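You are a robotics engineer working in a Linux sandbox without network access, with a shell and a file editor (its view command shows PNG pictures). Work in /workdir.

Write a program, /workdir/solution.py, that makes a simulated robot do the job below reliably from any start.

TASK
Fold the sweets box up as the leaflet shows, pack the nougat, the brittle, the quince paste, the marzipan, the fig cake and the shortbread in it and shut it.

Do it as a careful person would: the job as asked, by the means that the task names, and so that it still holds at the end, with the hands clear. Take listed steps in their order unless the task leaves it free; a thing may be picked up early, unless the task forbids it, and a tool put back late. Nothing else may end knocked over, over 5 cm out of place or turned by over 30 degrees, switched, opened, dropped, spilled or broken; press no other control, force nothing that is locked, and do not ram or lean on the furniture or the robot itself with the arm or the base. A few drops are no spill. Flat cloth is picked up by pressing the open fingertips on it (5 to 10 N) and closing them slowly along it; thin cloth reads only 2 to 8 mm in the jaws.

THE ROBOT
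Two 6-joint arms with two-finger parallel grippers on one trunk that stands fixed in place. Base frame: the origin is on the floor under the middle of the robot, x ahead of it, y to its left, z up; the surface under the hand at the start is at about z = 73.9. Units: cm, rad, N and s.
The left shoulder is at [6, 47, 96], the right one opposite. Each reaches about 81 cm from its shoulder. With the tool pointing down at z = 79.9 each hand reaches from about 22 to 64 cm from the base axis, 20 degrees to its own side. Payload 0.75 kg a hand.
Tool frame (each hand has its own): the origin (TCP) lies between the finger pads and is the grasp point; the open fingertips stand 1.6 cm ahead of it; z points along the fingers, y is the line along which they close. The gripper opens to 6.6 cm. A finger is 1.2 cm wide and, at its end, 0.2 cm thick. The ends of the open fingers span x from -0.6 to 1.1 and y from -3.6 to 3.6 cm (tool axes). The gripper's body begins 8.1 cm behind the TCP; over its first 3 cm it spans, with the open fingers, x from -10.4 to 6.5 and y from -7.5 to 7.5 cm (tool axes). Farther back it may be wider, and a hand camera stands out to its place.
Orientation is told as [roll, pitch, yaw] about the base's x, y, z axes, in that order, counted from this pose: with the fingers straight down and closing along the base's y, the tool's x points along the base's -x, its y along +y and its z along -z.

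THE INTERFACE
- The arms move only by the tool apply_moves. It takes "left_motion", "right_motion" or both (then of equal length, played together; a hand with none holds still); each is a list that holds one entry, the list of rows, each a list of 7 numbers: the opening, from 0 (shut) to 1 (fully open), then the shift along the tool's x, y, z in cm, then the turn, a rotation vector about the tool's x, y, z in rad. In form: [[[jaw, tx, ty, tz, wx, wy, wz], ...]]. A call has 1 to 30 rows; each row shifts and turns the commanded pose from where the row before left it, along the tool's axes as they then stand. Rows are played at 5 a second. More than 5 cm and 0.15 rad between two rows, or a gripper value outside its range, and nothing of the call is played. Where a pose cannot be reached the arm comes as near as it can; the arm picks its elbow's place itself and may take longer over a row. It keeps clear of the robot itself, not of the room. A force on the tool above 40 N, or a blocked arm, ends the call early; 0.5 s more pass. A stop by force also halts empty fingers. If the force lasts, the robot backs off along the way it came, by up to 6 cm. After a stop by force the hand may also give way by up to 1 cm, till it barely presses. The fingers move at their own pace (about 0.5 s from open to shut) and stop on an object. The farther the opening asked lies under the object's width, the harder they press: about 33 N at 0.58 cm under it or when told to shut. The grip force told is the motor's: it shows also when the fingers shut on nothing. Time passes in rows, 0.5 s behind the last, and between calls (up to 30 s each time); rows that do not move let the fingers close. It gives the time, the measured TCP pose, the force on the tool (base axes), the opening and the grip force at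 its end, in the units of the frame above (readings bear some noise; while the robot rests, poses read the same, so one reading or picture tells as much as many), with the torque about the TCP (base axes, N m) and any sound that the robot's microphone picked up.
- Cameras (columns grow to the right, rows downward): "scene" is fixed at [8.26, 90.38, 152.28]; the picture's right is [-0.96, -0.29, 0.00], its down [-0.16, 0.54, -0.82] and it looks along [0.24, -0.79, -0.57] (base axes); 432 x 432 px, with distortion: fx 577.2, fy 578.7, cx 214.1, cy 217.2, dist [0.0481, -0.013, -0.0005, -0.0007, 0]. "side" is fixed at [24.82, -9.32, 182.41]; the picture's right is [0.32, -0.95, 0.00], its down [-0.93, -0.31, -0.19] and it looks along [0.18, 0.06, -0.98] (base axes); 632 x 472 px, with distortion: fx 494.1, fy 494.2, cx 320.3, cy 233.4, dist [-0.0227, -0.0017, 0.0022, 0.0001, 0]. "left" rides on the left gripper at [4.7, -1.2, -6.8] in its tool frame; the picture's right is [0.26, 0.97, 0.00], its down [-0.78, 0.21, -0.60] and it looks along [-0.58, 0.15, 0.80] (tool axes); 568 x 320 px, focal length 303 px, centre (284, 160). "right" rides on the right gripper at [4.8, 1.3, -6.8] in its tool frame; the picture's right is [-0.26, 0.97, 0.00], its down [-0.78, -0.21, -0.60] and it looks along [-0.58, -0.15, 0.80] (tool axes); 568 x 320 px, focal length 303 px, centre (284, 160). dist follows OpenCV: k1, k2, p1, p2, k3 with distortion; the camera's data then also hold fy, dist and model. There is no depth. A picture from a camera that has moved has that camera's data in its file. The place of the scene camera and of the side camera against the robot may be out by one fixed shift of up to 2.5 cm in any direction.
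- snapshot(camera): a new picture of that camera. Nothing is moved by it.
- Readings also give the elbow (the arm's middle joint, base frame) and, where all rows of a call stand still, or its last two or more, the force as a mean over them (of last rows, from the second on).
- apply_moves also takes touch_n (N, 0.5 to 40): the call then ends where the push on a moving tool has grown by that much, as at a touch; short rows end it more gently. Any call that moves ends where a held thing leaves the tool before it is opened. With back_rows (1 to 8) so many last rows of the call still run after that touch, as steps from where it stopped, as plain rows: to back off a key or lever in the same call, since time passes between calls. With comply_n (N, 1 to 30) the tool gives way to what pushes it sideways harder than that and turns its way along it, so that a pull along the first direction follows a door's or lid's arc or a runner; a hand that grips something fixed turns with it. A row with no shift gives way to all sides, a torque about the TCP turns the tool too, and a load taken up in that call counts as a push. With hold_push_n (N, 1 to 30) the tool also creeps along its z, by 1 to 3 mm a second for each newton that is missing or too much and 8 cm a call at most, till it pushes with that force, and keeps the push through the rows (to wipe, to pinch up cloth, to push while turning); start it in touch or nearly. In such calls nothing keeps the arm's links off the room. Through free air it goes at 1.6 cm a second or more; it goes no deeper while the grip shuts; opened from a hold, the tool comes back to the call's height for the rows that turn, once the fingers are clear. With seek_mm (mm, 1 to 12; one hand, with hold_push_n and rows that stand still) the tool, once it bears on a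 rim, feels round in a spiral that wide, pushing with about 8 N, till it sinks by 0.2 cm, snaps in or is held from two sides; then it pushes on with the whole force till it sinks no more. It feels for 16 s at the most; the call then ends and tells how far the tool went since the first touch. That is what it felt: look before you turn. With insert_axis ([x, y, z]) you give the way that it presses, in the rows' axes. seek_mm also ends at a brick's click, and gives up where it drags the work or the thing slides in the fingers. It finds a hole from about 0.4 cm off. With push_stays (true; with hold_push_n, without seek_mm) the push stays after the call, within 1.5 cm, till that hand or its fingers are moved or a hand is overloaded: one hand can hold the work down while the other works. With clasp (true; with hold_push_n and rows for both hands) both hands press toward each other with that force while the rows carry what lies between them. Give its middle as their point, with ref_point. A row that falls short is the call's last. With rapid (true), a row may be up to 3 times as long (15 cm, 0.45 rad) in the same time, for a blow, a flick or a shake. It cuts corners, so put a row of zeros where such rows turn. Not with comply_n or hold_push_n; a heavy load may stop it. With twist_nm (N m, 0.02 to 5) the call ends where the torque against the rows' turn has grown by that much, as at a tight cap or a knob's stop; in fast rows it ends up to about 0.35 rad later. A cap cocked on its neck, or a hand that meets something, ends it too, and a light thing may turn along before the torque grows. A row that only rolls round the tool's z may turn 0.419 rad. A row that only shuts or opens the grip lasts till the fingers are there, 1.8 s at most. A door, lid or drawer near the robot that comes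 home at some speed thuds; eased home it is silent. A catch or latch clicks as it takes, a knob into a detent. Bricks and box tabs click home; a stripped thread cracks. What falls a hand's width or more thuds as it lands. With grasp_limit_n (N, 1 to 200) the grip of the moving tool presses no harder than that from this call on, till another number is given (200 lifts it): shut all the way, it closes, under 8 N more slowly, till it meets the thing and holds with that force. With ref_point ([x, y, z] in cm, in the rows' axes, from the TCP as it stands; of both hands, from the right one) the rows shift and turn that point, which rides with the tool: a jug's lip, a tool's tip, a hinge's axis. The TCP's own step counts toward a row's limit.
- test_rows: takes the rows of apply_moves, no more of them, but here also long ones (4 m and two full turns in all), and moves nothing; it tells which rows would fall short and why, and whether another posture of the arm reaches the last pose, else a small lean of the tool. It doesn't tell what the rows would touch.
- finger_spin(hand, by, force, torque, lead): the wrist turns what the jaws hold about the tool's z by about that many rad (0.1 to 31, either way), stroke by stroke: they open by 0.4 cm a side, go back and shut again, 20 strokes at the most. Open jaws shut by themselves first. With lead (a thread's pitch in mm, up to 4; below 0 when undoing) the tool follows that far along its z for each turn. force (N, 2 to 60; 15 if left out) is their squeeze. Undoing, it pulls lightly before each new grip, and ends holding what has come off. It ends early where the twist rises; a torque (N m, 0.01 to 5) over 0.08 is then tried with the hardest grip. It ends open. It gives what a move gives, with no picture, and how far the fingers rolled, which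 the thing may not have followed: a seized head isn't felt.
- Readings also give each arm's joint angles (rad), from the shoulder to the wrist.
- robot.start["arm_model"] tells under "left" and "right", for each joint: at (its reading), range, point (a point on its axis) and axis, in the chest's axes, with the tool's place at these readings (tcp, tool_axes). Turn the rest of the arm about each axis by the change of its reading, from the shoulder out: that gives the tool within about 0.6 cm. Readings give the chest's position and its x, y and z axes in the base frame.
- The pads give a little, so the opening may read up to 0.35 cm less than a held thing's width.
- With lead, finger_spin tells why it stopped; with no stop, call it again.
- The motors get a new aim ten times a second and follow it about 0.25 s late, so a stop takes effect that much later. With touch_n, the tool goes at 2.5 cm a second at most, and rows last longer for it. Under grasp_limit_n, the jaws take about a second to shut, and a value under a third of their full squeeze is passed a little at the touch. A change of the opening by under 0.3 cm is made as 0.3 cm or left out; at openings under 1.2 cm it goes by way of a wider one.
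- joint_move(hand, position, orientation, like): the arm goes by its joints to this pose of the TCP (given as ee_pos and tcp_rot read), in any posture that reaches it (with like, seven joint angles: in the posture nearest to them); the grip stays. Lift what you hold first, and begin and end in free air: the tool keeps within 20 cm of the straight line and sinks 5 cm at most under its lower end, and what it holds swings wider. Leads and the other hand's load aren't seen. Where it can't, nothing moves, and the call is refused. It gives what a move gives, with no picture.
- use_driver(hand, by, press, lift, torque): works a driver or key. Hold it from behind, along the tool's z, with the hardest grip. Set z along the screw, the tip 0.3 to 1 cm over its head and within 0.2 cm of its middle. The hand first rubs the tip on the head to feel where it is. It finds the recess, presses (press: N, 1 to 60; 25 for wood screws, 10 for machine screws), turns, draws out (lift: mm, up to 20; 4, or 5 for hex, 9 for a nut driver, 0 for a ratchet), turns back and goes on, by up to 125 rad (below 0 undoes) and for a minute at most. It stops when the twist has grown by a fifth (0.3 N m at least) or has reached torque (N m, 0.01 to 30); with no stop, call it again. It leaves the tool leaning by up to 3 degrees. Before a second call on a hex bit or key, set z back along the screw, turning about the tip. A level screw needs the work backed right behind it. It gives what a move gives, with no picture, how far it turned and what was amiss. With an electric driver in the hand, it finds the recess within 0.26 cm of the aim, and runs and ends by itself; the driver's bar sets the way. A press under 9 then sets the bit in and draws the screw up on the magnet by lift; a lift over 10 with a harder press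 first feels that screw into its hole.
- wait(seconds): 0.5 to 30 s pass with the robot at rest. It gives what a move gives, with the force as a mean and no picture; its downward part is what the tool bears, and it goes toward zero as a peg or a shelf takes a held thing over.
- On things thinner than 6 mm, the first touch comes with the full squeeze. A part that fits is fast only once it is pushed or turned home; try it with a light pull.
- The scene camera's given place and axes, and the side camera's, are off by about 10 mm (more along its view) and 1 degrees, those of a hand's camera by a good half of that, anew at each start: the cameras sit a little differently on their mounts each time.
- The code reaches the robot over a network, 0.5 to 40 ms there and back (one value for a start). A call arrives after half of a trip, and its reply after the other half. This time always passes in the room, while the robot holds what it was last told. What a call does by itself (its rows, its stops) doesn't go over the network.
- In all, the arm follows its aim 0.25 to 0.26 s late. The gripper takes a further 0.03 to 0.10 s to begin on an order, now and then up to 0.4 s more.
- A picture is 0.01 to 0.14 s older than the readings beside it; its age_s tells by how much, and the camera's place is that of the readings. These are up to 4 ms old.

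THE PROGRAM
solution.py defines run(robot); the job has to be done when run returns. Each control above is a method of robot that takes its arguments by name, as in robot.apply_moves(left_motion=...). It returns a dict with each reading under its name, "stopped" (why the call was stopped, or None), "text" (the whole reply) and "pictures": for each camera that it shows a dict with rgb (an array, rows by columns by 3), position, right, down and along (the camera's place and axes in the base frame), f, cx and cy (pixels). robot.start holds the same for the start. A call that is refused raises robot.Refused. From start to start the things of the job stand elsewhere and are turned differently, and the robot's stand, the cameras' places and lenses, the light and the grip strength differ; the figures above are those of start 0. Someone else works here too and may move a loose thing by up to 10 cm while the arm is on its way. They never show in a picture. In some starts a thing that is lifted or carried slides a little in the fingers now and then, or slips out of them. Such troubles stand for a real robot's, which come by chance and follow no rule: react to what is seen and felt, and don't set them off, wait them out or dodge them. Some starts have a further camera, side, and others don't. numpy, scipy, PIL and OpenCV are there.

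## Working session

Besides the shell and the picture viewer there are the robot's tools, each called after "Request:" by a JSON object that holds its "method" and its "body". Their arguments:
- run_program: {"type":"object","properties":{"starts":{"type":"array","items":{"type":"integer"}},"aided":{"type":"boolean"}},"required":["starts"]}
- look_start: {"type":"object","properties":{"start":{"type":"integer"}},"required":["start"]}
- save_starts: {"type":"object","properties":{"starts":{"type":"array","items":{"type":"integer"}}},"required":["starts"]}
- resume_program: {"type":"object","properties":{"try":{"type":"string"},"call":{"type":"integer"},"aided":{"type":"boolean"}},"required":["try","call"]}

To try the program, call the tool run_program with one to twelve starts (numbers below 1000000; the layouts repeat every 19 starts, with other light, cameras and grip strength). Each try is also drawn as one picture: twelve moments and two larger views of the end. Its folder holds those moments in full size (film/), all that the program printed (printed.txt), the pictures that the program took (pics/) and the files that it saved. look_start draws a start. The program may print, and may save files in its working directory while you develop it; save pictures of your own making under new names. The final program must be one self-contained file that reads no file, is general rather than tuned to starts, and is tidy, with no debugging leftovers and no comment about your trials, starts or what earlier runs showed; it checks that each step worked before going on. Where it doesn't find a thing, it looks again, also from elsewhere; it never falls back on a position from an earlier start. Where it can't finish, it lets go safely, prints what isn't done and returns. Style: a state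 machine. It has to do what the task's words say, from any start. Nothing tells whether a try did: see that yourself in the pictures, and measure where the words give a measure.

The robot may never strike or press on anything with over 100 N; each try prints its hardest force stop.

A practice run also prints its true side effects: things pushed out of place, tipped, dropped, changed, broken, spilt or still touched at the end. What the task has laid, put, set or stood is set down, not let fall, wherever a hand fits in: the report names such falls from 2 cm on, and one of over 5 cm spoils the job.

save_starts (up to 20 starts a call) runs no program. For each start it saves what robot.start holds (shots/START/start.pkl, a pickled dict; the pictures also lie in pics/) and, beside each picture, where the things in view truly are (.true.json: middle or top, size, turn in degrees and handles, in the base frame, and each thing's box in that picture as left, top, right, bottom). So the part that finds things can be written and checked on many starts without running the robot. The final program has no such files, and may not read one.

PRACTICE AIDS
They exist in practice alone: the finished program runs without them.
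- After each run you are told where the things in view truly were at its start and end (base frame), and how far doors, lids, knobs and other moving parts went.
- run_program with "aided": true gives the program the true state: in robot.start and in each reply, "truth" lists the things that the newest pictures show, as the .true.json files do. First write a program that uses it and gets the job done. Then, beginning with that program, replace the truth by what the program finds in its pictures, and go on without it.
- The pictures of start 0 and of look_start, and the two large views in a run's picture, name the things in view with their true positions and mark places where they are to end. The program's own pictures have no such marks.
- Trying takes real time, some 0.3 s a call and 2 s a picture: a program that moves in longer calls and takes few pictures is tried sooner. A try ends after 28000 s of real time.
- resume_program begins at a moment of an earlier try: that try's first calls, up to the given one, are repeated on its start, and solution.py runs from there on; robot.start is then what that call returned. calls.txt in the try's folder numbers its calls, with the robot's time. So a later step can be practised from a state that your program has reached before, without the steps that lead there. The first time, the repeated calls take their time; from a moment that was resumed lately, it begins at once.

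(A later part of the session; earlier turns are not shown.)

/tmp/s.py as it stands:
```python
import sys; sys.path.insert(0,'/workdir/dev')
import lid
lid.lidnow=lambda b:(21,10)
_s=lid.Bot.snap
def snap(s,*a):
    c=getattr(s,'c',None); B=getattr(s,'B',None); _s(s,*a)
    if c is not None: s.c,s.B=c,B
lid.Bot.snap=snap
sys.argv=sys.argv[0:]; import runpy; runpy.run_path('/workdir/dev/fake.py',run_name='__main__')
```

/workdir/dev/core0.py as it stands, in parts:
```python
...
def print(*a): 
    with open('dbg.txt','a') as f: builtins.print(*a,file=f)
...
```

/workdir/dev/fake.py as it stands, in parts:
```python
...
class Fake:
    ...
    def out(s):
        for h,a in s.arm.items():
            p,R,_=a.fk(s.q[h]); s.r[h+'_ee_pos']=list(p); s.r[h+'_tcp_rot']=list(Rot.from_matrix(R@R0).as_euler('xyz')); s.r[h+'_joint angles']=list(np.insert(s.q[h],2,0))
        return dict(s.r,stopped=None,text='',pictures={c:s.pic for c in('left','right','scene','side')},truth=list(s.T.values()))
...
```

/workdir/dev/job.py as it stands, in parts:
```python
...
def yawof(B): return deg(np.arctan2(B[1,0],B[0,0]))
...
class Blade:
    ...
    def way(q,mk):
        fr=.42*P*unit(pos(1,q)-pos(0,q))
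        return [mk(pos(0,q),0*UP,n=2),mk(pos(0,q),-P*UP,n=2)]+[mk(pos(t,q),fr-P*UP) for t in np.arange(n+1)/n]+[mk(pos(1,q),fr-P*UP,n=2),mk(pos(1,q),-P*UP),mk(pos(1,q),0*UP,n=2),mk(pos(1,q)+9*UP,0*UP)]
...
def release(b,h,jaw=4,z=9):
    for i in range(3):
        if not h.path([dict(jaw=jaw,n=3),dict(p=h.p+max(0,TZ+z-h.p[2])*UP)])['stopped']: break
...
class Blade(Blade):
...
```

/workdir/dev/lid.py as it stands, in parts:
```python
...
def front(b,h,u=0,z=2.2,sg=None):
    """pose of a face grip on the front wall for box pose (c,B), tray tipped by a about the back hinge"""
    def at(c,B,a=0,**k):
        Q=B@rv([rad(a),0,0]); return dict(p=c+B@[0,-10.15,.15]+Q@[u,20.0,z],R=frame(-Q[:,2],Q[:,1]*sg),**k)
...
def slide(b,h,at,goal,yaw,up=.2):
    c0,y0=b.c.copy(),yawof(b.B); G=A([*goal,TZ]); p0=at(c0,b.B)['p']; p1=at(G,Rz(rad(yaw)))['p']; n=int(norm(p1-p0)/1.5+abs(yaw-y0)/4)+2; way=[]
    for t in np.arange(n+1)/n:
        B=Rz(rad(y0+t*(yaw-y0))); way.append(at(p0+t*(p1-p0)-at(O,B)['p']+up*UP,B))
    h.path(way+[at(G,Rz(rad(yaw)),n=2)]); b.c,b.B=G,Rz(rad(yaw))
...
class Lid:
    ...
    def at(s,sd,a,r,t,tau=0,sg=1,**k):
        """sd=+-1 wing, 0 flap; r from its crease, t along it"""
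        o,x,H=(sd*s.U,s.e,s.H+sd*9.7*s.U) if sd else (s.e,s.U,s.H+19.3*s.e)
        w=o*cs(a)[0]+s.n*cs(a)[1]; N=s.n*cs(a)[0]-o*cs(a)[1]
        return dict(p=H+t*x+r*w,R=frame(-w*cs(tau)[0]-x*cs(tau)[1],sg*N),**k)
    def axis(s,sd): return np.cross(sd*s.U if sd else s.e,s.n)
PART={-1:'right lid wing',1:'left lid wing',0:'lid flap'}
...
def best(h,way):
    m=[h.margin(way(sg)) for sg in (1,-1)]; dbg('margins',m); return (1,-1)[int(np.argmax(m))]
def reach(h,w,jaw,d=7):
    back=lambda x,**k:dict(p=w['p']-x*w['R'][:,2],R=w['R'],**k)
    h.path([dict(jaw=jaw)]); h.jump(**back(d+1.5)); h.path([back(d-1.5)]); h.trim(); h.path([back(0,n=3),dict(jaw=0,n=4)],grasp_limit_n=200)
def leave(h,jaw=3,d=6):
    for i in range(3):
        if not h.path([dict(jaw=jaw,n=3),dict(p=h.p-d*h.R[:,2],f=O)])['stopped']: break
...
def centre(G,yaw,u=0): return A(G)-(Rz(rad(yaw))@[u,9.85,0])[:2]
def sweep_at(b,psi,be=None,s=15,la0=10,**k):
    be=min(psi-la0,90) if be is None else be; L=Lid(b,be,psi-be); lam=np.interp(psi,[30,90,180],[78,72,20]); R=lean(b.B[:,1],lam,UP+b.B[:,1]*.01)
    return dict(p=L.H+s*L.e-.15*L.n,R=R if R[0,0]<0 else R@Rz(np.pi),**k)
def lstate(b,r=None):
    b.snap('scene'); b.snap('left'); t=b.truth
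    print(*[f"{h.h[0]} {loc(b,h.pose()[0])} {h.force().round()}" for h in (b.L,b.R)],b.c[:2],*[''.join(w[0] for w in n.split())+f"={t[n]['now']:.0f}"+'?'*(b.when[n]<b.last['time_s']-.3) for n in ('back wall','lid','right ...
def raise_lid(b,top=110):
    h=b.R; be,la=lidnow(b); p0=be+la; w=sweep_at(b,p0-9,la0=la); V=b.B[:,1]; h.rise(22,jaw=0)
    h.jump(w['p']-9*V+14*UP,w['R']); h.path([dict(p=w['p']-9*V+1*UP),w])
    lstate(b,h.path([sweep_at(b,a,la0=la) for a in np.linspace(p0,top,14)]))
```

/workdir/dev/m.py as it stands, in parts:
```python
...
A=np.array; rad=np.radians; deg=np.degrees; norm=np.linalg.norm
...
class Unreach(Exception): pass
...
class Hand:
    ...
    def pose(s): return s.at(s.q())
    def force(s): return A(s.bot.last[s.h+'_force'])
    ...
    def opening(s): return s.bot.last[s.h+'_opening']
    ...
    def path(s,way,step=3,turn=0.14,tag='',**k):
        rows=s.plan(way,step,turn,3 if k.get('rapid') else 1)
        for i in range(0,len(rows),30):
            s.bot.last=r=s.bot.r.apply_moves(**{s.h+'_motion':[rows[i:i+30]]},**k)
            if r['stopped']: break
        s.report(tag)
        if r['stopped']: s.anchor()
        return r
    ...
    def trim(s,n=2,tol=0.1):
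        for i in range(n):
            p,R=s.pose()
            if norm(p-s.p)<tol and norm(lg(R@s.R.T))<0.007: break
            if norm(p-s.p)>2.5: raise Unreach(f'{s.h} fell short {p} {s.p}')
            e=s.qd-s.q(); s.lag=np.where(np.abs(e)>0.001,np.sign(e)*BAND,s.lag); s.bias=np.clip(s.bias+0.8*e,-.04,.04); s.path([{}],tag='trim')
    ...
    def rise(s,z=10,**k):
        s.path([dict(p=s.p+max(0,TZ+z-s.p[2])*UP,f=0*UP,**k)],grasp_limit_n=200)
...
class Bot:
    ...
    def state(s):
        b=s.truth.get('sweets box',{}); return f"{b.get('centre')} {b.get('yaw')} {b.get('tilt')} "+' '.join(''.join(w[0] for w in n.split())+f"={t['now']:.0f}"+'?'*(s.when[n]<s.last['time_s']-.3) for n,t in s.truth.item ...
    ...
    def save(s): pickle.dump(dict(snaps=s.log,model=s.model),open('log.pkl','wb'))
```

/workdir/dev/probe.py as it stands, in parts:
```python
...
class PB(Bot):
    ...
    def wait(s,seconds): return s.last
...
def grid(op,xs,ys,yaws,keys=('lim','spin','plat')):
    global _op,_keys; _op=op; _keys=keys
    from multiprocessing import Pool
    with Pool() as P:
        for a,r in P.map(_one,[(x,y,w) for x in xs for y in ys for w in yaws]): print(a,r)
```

View /workdir/runs/072_start17/film.png

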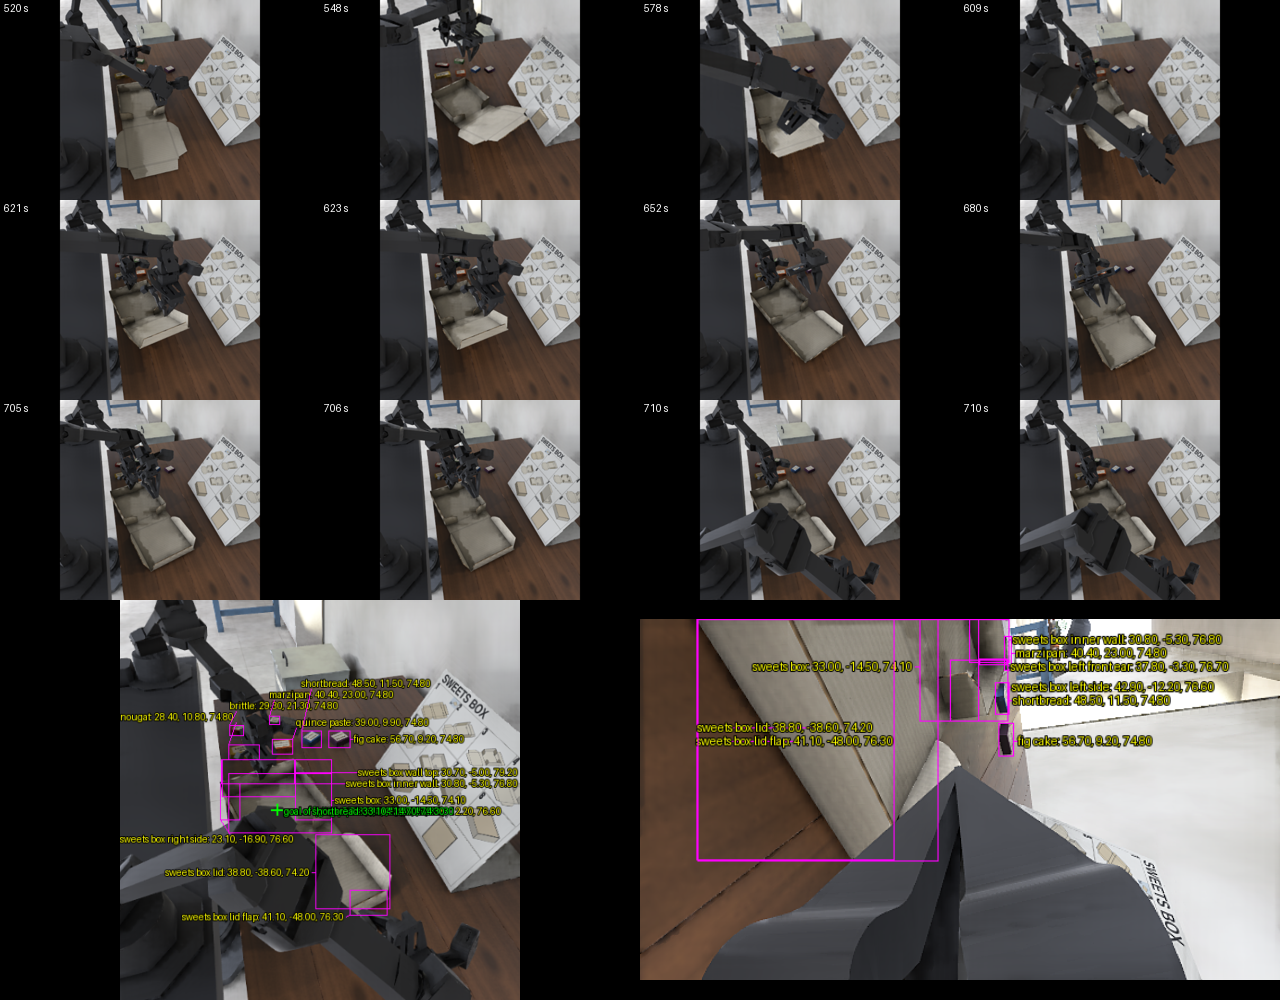

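```bash
cd /workdir; cut -c1-200 runs/072_start17/dbg.txt | grep -v "snap" | sed -n 35,42p; tail -1 runs/072_start17/calls.txt
cat >> dev/lid.py <<'E'
def press_part(b,sd,a0,t,top=140,hold=6,r=2.6,end=0):
    h=b.R; F=Lid(b,0); out=[]; see=lambda g:out.append((g,h.opening(),round(h.force()[2]),round(h.pose()[0][2]-TZ,2),b.ang(PART[sd])))
    over=lambda sg:[F.at(sd,a,r,t,0,sg,f=-max(0,2+4*(a-100)/40)*UP,m=F.axis(sd)*.25*(a-a0)/(top-a0)) for a in np.linspace(a0,top,11)]
    sg=best(h,over); h.rise(11); reach(h,over(sg)[0],3.5,5); see('grip')
    if h.opening()<.1: raise Unreach('missed')
    h.path(over(sg)); see('over'); R=h.R
    h.path([dict(F.at(sd,a,r,t),R=R,f=-P*UP) for a,P in ((146,9),(154,12),(162,15),(166,17),(166,17))],grasp_limit_n=9); see('press'); P=17
    for i in range(2):
        if h.pose()[0][2]-TZ<.85 or h.force()[2]>24: break
        P+=6; h.path([dict(f=-P*UP,n=2)]); see('more')
    b.last=b.r.wait(seconds=hold); see('held')
    h.path([dict(F.at(sd,150,r,t),R=R,f=-6*UP,n=2)]+[F.at(sd,a,r,t,0,sg,f=O) for a in np.linspace(top-7,93,6)],grasp_limit_n=200); leave(h,2.5,5); b.snap('right'); h.rise(12); see('rest'); print('press',sd,*out)
def lid_up(b,a0,top=88):
    h=b.R; way=lambda sg:[Lid(b,x).at(0,a0-(a0-62)*x/top,2.4,0,0,sg) for x in np.linspace(0,top,13)]
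    sg=best(h,way); h.rise(11); reach(h,way(sg)[0],3.5,5); o=h.opening(); h.path(way(sg)+[dict(n=10)]); lstate(b)
    h.path([Lid(b,x).at(0,a0,2.4,0,0,sg) for x in (60,45,32)]); leave(h,3,5); h.rise(26); lstate(b)
def click(b,u=-1):
    h=b.L; V=b.B[:,1]; K=Blade(h,-V,56,0); t=b.W(u,8.7,5.25)
    h.path([dict(p=h.p+[0,4,4],jaw=0)]); h.path([K.at(t+2*UP)]); h.trim(); h.path([K.at(t,n=3),K.at(t,-4*UP,n=2)])
    for P in (12,19,25):
        r=h.path([K.at(t,-P*UP,n=3)]); lstate(b,r)
        if h.force()[2]>30: break
    h.path([K.at(t,n=3),K.at(t+2*UP+V),K.at(t+2*UP+4*V)])
def shut(b):
    L,R=b.L,b.R; V=b.B[:,1]; K=Blade(L,-V,45,0); L.path([K.at(b.W(0,12,3.8))]); L.trim(); L.path([K.at(b.W(0,10.3,3.8),n=3)]); p=110
    for psi in (125,140,155,165,172,180):
        lstate(b,R.path([sweep_at(b,a) for a in np.linspace(p,psi,4)[1:]])); p=psi
    for P in (6,14): lstate(b,R.path([dict(f=-P*UP,n=3)]))
    lstate(b,R.path([dict(f=O,n=2),dict(p=R.p+8*UP,n=6)])); L.path([dict(p=L.p+5*V+5*UP)]); b.last=b.r.wait(seconds=5); lstate(b,b.last)
E
cat > solution.py <<'E'
import sys,time; sys.path.insert(0,'/workdir/dev')
from lid import *
def run(robot):
    b=Bot(robot,17); L=b.L; R=b.R; G=(30.5,-5); L.jaw=0
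    def look(): b.snap('scene'); b.snap('right')
    try:
        R.path([dict(p=R.p+[0,-3,12])]); look(); at=front(b,L,z=2)
        slide(b,L,at,centre(G,9),9); look()
        press_part(b,1,64,11)
        slide(b,L,at,centre(G,21),21); look()
        press_part(b,-1,64,11)
        slide(b,L,at,centre(G,14),14); look()
        lid_up(b,87); look()
        raise_lid(b)
        release(b,L,3,7.5); click(b); shut(b)
    except (Unreach,robot.Refused) as e: print('FAIL',e)
    finally: b.snap('scene'); b.snap('right'); print(b.state()); b.save()
E
python3 /tmp/s.py 072_start17 2>&1 | cut -c1-150 | tail -22
```

```text
692.5 r  [ 40.  -45.7  74.8] e [-0.5 -0.5  0.2] [ 2.8  1.9 -3.6] F [-3.  1. 11.] 0 j 0.67 25.1 stopped in row 5 (right hand): the force on the tool passed its limit at 41 N (the readings are from afte
703.2 r  [ 38.5 -39.   93.1] e [-0.3 -0.1 -0.1] [ 0.9 -0.4 -0.3] F [-3. -3. -2.] 1 j 0.19 24.5
705.4 r  [ 37.6 -35.6  96.3] e [-0.4 -0.3 -0.2] [ 0.6 -0.4 -0.5] F [ 1.  0. -3.] 0 j 2.5 0.0
706.2 r  [ 37.6 -35.5  96.4] e [-0.3 -0.2 -0.1] [ 0.6 -0.4 -0.6] F [ 0. -1. -3.] 0 j 2.5 0.0
707.3 r  [ 37.6 -35.5  96.5] e [-0.3 -0.2 -0.1] [ 0.7 -0.3 -0.4] F [ 0.  1. -3.] 0 j 0.0 19.4
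709.7 r jump [ 41.7 -52.3  84.7] e [-0.  -0.  -0.2] [ 0.2 -0.   0. ] F [-4.  4.  2.] 0 j 0.0 19.9
655 709.8 s snapshot
press 1 ('grip', 0.19, 2, 1.89, 63.6) ('over', 0.19, 2, 0.72, 63.6) ('press', 0.19, 2, -1.71, 63.6) ('held', 0.19, 2, -1.71, 63.6) ('rest', 2.5, 2, 12
FAIL right [ 33.85 -42.17  76.6 ] 0.58 [   8.95    9.76  143.66  175.68  -15.29 -102.08]
[33.0, -14.5, 74.1] -166.0 0 wt=74 iw=106 fw=90 lf=87 ls=88 rs=89 lbe=78 llw=64 rlw=64 rbe=81 lfe=90
sim s 34.400000000000205
```

```bash
cd /workdir; cat > /tmp/t4.py <<'E'
import sys; sys.path.insert(0,'/workdir/dev')
from probe import *
import lid; lid.dbg=m.dbg
from lid import *
def op(sd,a0):
  def f(b):
    b.c=A([*centre(b.c[:2],yawof(b.B)),TZ]); b.truth={}; b.R.opening=lambda:1
    press_part(b,sd,a0,11)
  return f
for sd,a0,yaws in ((-1,64,(15,21,28,35)),(-1,80,(15,18,21,24,28,35)),(1,64,(3,6,9,12)),(1,80,(3,6,9,12))):
    print(sd,a0); grid(op(sd,a0),(30.5,),(-5,),yaws,('lim','spin','plat','leaf'))
E
python3 /tmp/t4.py
```

```text
-1 64
(30.5, -5, 15) lim=11.1(r2) plat=-0.2(r) leaf=12.7(r) spin=-10.7(r)
(30.5, -5, 21) FAIL  right
(30.5, -5, 28) lim=13(r1) plat=6.6(r) leaf=5.3(r) spin=-52(r)
(30.5, -5, 35) lim=5.1(r1) plat=10.6(r) leaf=1(r) spin=-33.5(r)
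-1 80
(30.5, -5, 15) lim=23.8(r1) plat=2.7(r) leaf=12.7(r) spin=-1.9(r)
(30.5, -5, 18) lim=21.6(r1) plat=4.3(r) leaf=10.9(r) spin=-3.7(r)
(30.5, -5, 21) lim=19.3(r1) plat=6(r) leaf=9.2(r) spin=-4.9(r)
(30.5, -5, 24) lim=16.8(r1) plat=7.9(r) leaf=7.5(r) spin=-5.6(r)
(30.5, -5, 28) lim=13.2(r1) plat=10.4(r) leaf=5.3(r) spin=-6.2(r)
(30.5, -5, 35) lim=5.6(r1) plat=14.1(r) leaf=1.8(r) spin=-6.5(r)
1 64
(30.5, -5, 3) lim=24.2(r2) plat=1.6(r) leaf=6.3(r) spin=-26.6(r)
(30.5, -5, 6) lim=26.3(r1) plat=2.9(r) leaf=4.4(r) spin=-17.8(r)
(30.5, -5, 9) lim=23.1(r1) plat=4.9(r) leaf=2.7(r) spin=-6.9(r)
(30.5, -5, 12) lim=18.9(r1) plat=6.8(r) leaf=1(r) spin=-1.7(r)
1 80
(30.5, -5, 3) lim=24.2(r2) plat=1.6(r) leaf=11.2(r) spin=-26.6(r)
(30.5, -5, 6) lim=27.5(r2) plat=2.9(r) leaf=9.3(r) spin=-17.8(r)
(30.5, -5, 9) lim=30.4(r4) plat=4.9(r) leaf=7.4(r) spin=-7.2(r)
(30.5, -5, 12) lim=30.4(r4) plat=6.8(r) leaf=5.7(r) spin=-1.4(r)
```

```bash
cd /workdir; sed -i 's/press_part(b,1,64,11)/press_part(b,1,79,11,r=2.8,top=139)/; s/press_part(b,-1,64,11)/press_part(b,-1,79,11,r=2.8,top=139)/; s/centre(G,9),9/centre(G,11),11/; s/centre(G,21),21/centre(G,20),20/' solution.py; sed -i 's/((146,9),(154,12),(162,15),(166,17),(166,17))\],grasp_limit_n=9); see(.press.); P=17/((146,8),(154,10),(160,12),(163,12),(163,12))],grasp_limit_n=9); see("press"); P=12/' dev/lid.py; python3 /tmp/s.py 072_start17 2>&1 | cut -c1-150 | tail -22
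```

```text
press 1 ('grip', 0.19, 2, 2.29, 63.6) ('over', 0.19, 2, 0.86, 63.6) ('press', 0.19, 2, -1.02, 63.6) ('held', 0.19, 2, -1.02, 63.6) ('rest', 2.5, 2, 12
press -1 ('grip', 0.19, 2, 2.7, 63.7) ('over', 0.19, 2, 1.23, 63.7) ('press', 0.19, 2, -0.6, 63.7) ('held', 0.19, 2, -0.6, 63.7) ('rest', 2.5, 2, 12.4
l [-0.   9.8  1.7] [ 1. -1.  0.] r [ 0.1 -8.8 25.3] [-4.  4.  2.] [ 32.88 -14.56] bw=0 l=1 rlw=64 llw=64 lf=87 wt=74 
l [-0.   9.8  1.7] [ 1. -1.  0.] r [  0.  -27.   26.5] [-4.  4.  2.] [ 32.88 -14.56] bw=0 l=1 rlw=64 llw=64 lf=87 wt=74 
l [-0.   9.8  1.7] [ 1. -1.  0.] r [ 0.2 -5.2 19.6] [-4.  4.  2.] [ 32.88 -14.56] bw=0 l=1 rlw=64 llw=64 lf=87 wt=74 []
l [-1.2 10.3  2.2] [ 1. -1.  0.] r [ 0.2 -5.2 19.6] [-4.  4.  2.] [ 32.88 -14.56] bw=0 l=1 rlw=64 llw=64 lf=87 wt=74 []
l [-1.2 11.3  0.7] [ 1. -1.  0.] r [ 0.2 -5.2 19.6] [-4.  4.  2.] [ 32.88 -14.56] bw=0 l=1 rlw=64 llw=64 lf=87 wt=74 []
l [-1.3 12.2 -0.6] [ 1. -1.  0.] r [ 0.2 -5.2 19.6] [-4.  4.  2.] [ 32.88 -14.56] bw=0 l=1 rlw=64 llw=64 lf=87 wt=74 []
l [ 0.  10.2  3.4] [ 1. -1.  0.] r [ 0.2 -1.7 17.4] [-4.  4.  2.] [ 32.88 -14.56] bw=0 l=1 rlw=64 llw=64 lf=87 wt=74 []
l [ 0.  10.2  3.4] [ 1. -1.  0.] r [ 0.2  1.3 14.5] [-4.  4.  2.] [ 32.88 -14.56] bw=0 l=1 rlw=64 llw=64 lf=87 wt=74 []
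l [ 0.  10.2  3.4] [ 1. -1.  0.] r [ 0.1  3.4 11.2] [-4.  4.  2.] [ 32.88 -14.56] bw=0 l=1 rlw=64 llw=64 lf=87 wt=74 []
l [ 0.  10.2  3.4] [ 1. -1.  0.] r [0.1 4.3 8.7] [-4.  4.  2.] [ 32.88 -14.56] bw=0 l=1 rlw=64 llw=64 lf=87 wt=74 []
l [ 0.  10.2  3.4] [ 1. -1.  0.] r [0.1 4.7 6.9] [-4.  4.  2.] [ 32.88 -14.56] bw=0 l=1 rlw=64 llw=64 lf=87 wt=74 []
l [ 0.  10.2  3.4] [ 1. -1.  0.] r [0.1 4.9 4.8] [-4.  4.  2.] [ 32.88 -14.56] bw=0 l=1 rlw=64 llw=64 lf=87 wt=74 []
l [ 0.  10.2  3.4] [ 1. -1.  0.] r [-0.2  4.2  4.1] [-4.  4.  2.] [ 32.88 -14.56] bw=0 l=1 rlw=64 llw=64 lf=87 wt=74 []
l [ 0.  10.2  3.4] [ 1. -1.  0.] r [-0.6  3.4  3.3] [-4.  4.  2.] [ 32.88 -14.56] bw=0 l=1 rlw=64 llw=64 lf=87 wt=74 []
l [ 0.  10.2  3.4] [ 1. -1.  0.] r [ 0.2  5.  13.9] [-4.  4.  2.] [ 32.88 -14.56] bw=0 l=1 rlw=64 llw=64 lf=87 wt=74 []
l [-0.1 15.3  9.3] [ 1. -1.  0.] r [ 0.2  5.  13.9] [-4.  4.  2.] [ 32.88 -14.56] bw=0 l=1 rlw=64 llw=64 lf=87 wt=74 []
[33.0, -14.5, 74.1] -166.0 0 wt=74 iw=106 fw=90 lf=87 ls=88 rs=89 lbe=78 llw=64 rlw=64 rbe=81 lfe=90
sim s 109.20000000000061
```

Request:
{"method": "resume_program", "body": {"try": "072_start17", "call": 655, "aided": true}}

```text
start 17: the program ran to its end; ended at 820 s after 102 calls; force stops 3, the hardest at 42 N; side effects: sweets box lid is still touched; picture: runs/073_start17/film.png
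truly, at the start (base frame, cm): sweets box middle [41.2, -15.1, 74.0], turned -179.0 degrees; nougat middle [28.4, 10.8, 74.8], turned 5.0 degrees; sweets box inside top [41.2, -15.3, 74.2], turned -179.0 degrees; brittle middle [29.3, 21.3, 74.8], turned -24.0 degrees; quince paste middle [39.0, 9.9, 74.8], turned -4.0 degrees; marzipan middle [40.4, 23.0, 74.8], turned -30.0 degrees; fig cake middle [56.7, 9.2, 74.8], turned 20.0 degrees; shortbread middle [48.5, 11.5, 74.8], turned 36.0 degrees; sweets box inner wall middle [40.9, 3.0, 74.0], turned to 0.0 degrees (shut 90.0, open 0.0); sweets box right side middle [28.6, -15.4, 74.0], turned to 0.0 degrees (shut 90.0, open 0.0); sweets box wall top middle [40.9, 0.3, 74.0], turned to -0.0 degrees (shut 90.0, open 0.0); sweets box right front ear middle [28.4, -2.6, 74.0], turned to -0.0 degrees (shut 90.0, open 0.0); sweets box front wall middle [41.0, -2.5, 74.0], turned to -0.0 degrees (shut 90.0, open 0.0); sweets box right back ear middle [28.8, -27.9, 74.0], turned to 0.0 degrees (shut 90.0, open 0.0); sweets box back wall middle [41.4, -27.8, 74.0], turned to -0.0 degrees (shut 90.0, open 0.0); sweets box left side middle [53.8, -14.9, 74.0], turned to 0.0 degrees (shut 90.0, open 0.0)
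truly, at the end (base frame, cm): sweets box middle [32.8, 13.2, 74.0], turned -159.0 degrees; nougat middle [27.1, 26.7, 74.8], turned 20.0 degrees; sweets box inside top [32.8, 13.0, 74.2], turned -159.0 degrees; brittle middle [28.6, 30.9, 74.8], turned 20.0 degrees; quince paste middle [44.3, 19.0, 74.8], turned -69.0 degrees; marzipan middle [42.4, 25.4, 74.8], turned -50.0 degrees; fig cake middle [56.7, 9.2, 74.8], turned 20.0 degrees; shortbread middle [48.5, 11.5, 74.8], turned 36.0 degrees; sweets box lid middle [35.2, 6.8, 85.8], turned to 70.2 degrees (shut 90.0, open 0.0); sweets box lid flap middle [32.5, 14.0, 92.4], turned to 81.1 degrees (shut 90.0, open 0.0); sweets box right side middle [22.7, 9.3, 76.4], turned to 73.7 degrees (shut 90.0, open 0.0); sweets box right back ear middle [27.0, 2.7, 76.9], turned to 139.9 degrees (shut 90.0, open 0.0); sweets box right lid wing middle [25.2, 4.8, 84.9], turned to 78.1 degrees (shut 90.0, open 0.0); sweets box back wall middle [36.9, 2.5, 76.1], turned to 57.8 degrees (shut 90.0, open 0.0); sweets box left lid wing middle [44.0, 12.0, 84.9], turned to 78.3 degrees (shut 90.0, open 0.0); sweets box right front ear middle [21.9, 19.1, 77.2], turned to 97.1 degrees (shut 90.0, open 0.0)
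truly, parts that move: sweets box inner wall turns from 90 (shut) to 0 (open) degrees: 0 at the start, 0 to 108.5 on the way, 80.3 at the end; sweets box right side turns from 90 (shut) to 0 (open) degrees: 0 at the start, 0 to 88.8 on the way, 73.7 at the end; sweets box wall top turns from 90 (shut) to 0 (open) degrees: -0 at the start, -0 to 76.7 on the way, 51.8 at the end; sweets box right front ear turns from 90 (shut) to 0 (open) degrees: -0 at the start, -0 to 101.1 on the way, 97.1 at the end; sweets box front wall turns from 90 (shut) to 0 (open) degrees: -0 at the start, -0 to 90.5 on the way, 33.6 at the end; sweets box right back ear turns from 90 (shut) to 0 (open) degrees: 0 at the start, 0 to 139.9 on the way, 139.9 at the end; sweets box back wall turns from 90 (shut) to 0 (open) degrees: -0 at the start, -0 to 58.7 on the way, 57.8 at the end; sweets box left side turns from 90 (shut) to 0 (open) degrees: 0 at the start, 0 to 88.6 on the way, 80.9 at the end
press 1 ('grip', 0.19, 3, 3.06, 78.6) ('over', 0.19, 5, 1.96, 137.3) ('press', 0.72, 16, 0.77, 162.0) ('held', 0.74, 16, 0.76, 162.2) ('rest', 2.5, -3, 11.88, 93.3)
press -1 ('grip', 0.19, 3, 2.91, 78.4) ('over', 0.19, 13, 1.83, 139.4) ('press', 0.72, 26, 0.64, 163.5) ('held', 0.74, 27, 0.64, 163.6) ('rest', 2.5, -3, 11.99, 92.9)
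l [0.  9.9 2.3] [-0.  4.  4.] r [-0.  -8.5 25.2] [-3. -5. -1.] [ 33.1 -14.9] bw=-0? l=49 rlw=93? llw=93 lf=51 wt=72 
l [-0.   9.7  2.3] [-2.  2.  4.] r [ -0.  -27.1  26. ] [ 1.  1. -2.] [ 33.1 -14.7] bw=-0? l=49? rlw=93? llw=93? lf=81 wt=72 
l [-0.   9.7  2.3] [0. 2. 4.] r [ 0.1 -7.8 18.3] [ 4. -0. -2.] [ 33.1 -14.7] bw=-0? l=76 rlw=93 llw=93 lf=81 wt=72 []
l [0.8 2.1 3. ] [ 1. -2.  6.] r [  1.4 -16.8  18.4] [ 2.  0. -3.] [30.5 -6. ] bw=-0? l=53 rlw=93? llw=93 lf=81 wt=47 []
l [0.7 2.7 2.3] [ 1. -4.  8.] r [  1.4 -16.9  18.4] [ 3. -0. -2.] [30.4 -5.9] bw=-0? l=52 rlw=93? llw=93 lf=81 wt=44 []
l [0.6 3.2 1.8] [-0. -4. 14.] r [  1.8 -16.9  18.4] [ 2. -1. -2.] [30.3 -5.9] bw=-0? l=52 rlw=93? llw=93 lf=81 wt=42 []
l [-0.1  7.5  4.4] [-1.  2.  2.] r [-2.  -6.6 17.3] [-3. -3.  2.] [30.9 -0.9] bw=-0? l=68 rlw=93 llw=93 lf=81 wt=52 []
l [-1.9  0.9  4.4] [0. 3. 2.] r [-1.3 -5.6 14.9] [-2. -6.  5.] [30.9  5.9] bw=-0? l=68 rlw=89 llw=89 lf=81 wt=52 []
l [-3.9 -4.1  3.8] [-0. 19. -3.] r [-1.3 -5.5 13.9] [ -7. -28.  23.] [32.8 13.2] bw=58 l=70 rlw=79 llw=79 lf=81 wt=52? []
FAIL right [31.46 16.69 84.63] 4.02 [60.17 65.15 26.11 26.86 67.8  32.42]
[32.8, 13.2, 74.0] -159.0 0 wt=52? iw=80? fw=34? lfe=102? ls=87? rs=74 lbe=78? rbe=140 lf=81 llw=78 l=70 rlw=78 bw=58 rfe=97
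```

```bash
cd /workdir
python3 - <<'E'
import pickle,numpy as np
L=pickle.load(open('/workdir/runs/073_start17/log.pkl','rb'))['snaps']
for i,s in enumerate(L):
    t=s['truth']
    if 640<s['read']['time_s']<812 and i>17 and i<32: print(i,s['read']['time_s'],s['cam'],t.get('sweets box',{}).get('centre'),t.get('sweets box',{}).get('tilt'),[(k,t[k]['centre'],t[k]['now']) for k in ('back wall','lid','lid flap') if k in t])
E
grep -nE " 7[89][0-9]\.| 80[0-3]" runs/073_start17/calls.txt | cut -d: -f2 | tr '\n' ';'; ls shots/17/pics
```

```text
18 766.8 scene [32.8, -14.6, 74.1] 0 [('lid', [38.8, -38.6, 74.4], 0.5), ('lid flap', [41.2, -48.0, 76.7], 87.0)]
19 766.8 right [32.8, -14.6, 74.1] 0 [('lid', [38.8, -38.6, 74.4], 0.5), ('lid flap', [41.2, -48.0, 76.7], 87.0)]
20 781.7 scene [33.1, -14.9, 74.8] 5 [('lid', [35.9, -26.2, 88.9], 49.2), ('lid flap', [35.1, -23.0, 99.5], 50.7)]
21 781.7 left [33.1, -14.9, 74.8] 5 [('lid', [35.9, -26.2, 88.9], 49.2), ('lid flap', [35.1, -23.0, 99.5], 50.7)]
22 787.4 scene [33.1, -14.7, 74.0] 0 [('lid flap', [40.9, -44.9, 85.9], 81.1)]
23 787.4 left [33.1, -14.7, 74.0] 0 [('lid flap', [40.9, -44.9, 85.9], 81.1)]
24 787.4 scene [33.1, -14.7, 74.0] 0 [('lid flap', [40.9, -44.9, 85.9], 81.1)]
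25 787.4 right [33.1, -14.7, 74.0] 0 [('lid flap', [40.9, -44.9, 85.9], 81.1)]
26 796.5 scene [33.1, -14.7, 74.1] 0 [('lid', [35.6, -24.6, 86.0], 75.8), ('lid flap', [34.2, -19.0, 94.3], 81.1)]
27 796.5 left [33.1, -14.7, 74.1] 0 [('lid', [35.6, -24.6, 86.0], 75.8), ('lid flap', [34.2, -19.0, 94.3], 81.1)]
28 806.4 scene [30.5, -6.0, 74.1] 0 [('lid', [33.6, -21.3, 86.1], 52.7), ('lid flap', [33.4, -20.7, 96.2], 81.1)]
29 806.4 left [30.5, -6.0, 74.1] 0 [('lid', [33.6, -21.3, 86.1], 52.7), ('lid flap', [33.4, -20.7, 96.2], 81.1)]
30 807.9 scene [30.4, -5.9, 74.2] 1 [('lid', [33.2, -21.4, 86.2], 52.5), ('lid flap', [32.9, -20.8, 96.3], 81.1)]
31 807.9 left [30.4, -5.9, 74.2] 1 [('lid', [33.1, -21.4, 86.2], 52.5), ('lid flap', [32.9, -20.8, 96.3], 81.1)]
710 780.1 s apply_moves;711 781.7 s apply_moves;712 781.7 s snapshot;713 781.8 s snapshot;714 784.3 s apply_moves;715 786.3 s apply_moves;716 787.4 s apply_moves;717 787.4 s snapshot;718 787.5 s snapshot;719 787.5 s snapshot;720 787.5 s snapshot;721 788.5 s apply_moves;722 790.8 s joint_move;723 793.2 s apply_moves;724 796.5 s apply_moves;725 796.6 s snapshot;726 796.6 s snapshot;727 799.1 s apply_moves;728 800.0 s apply_moves;729 802.1 s apply_moves;730 803.0 s apply_moves;731 803.7 s apply_moves;000_left.json
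000_left.png
000_left.true.json
000_right.json
000_right.png
000_right.true.json
000_scene.json
000_scene.png
000_scene.true.json
000_side.json
000_side.png
000_side.true.json
```

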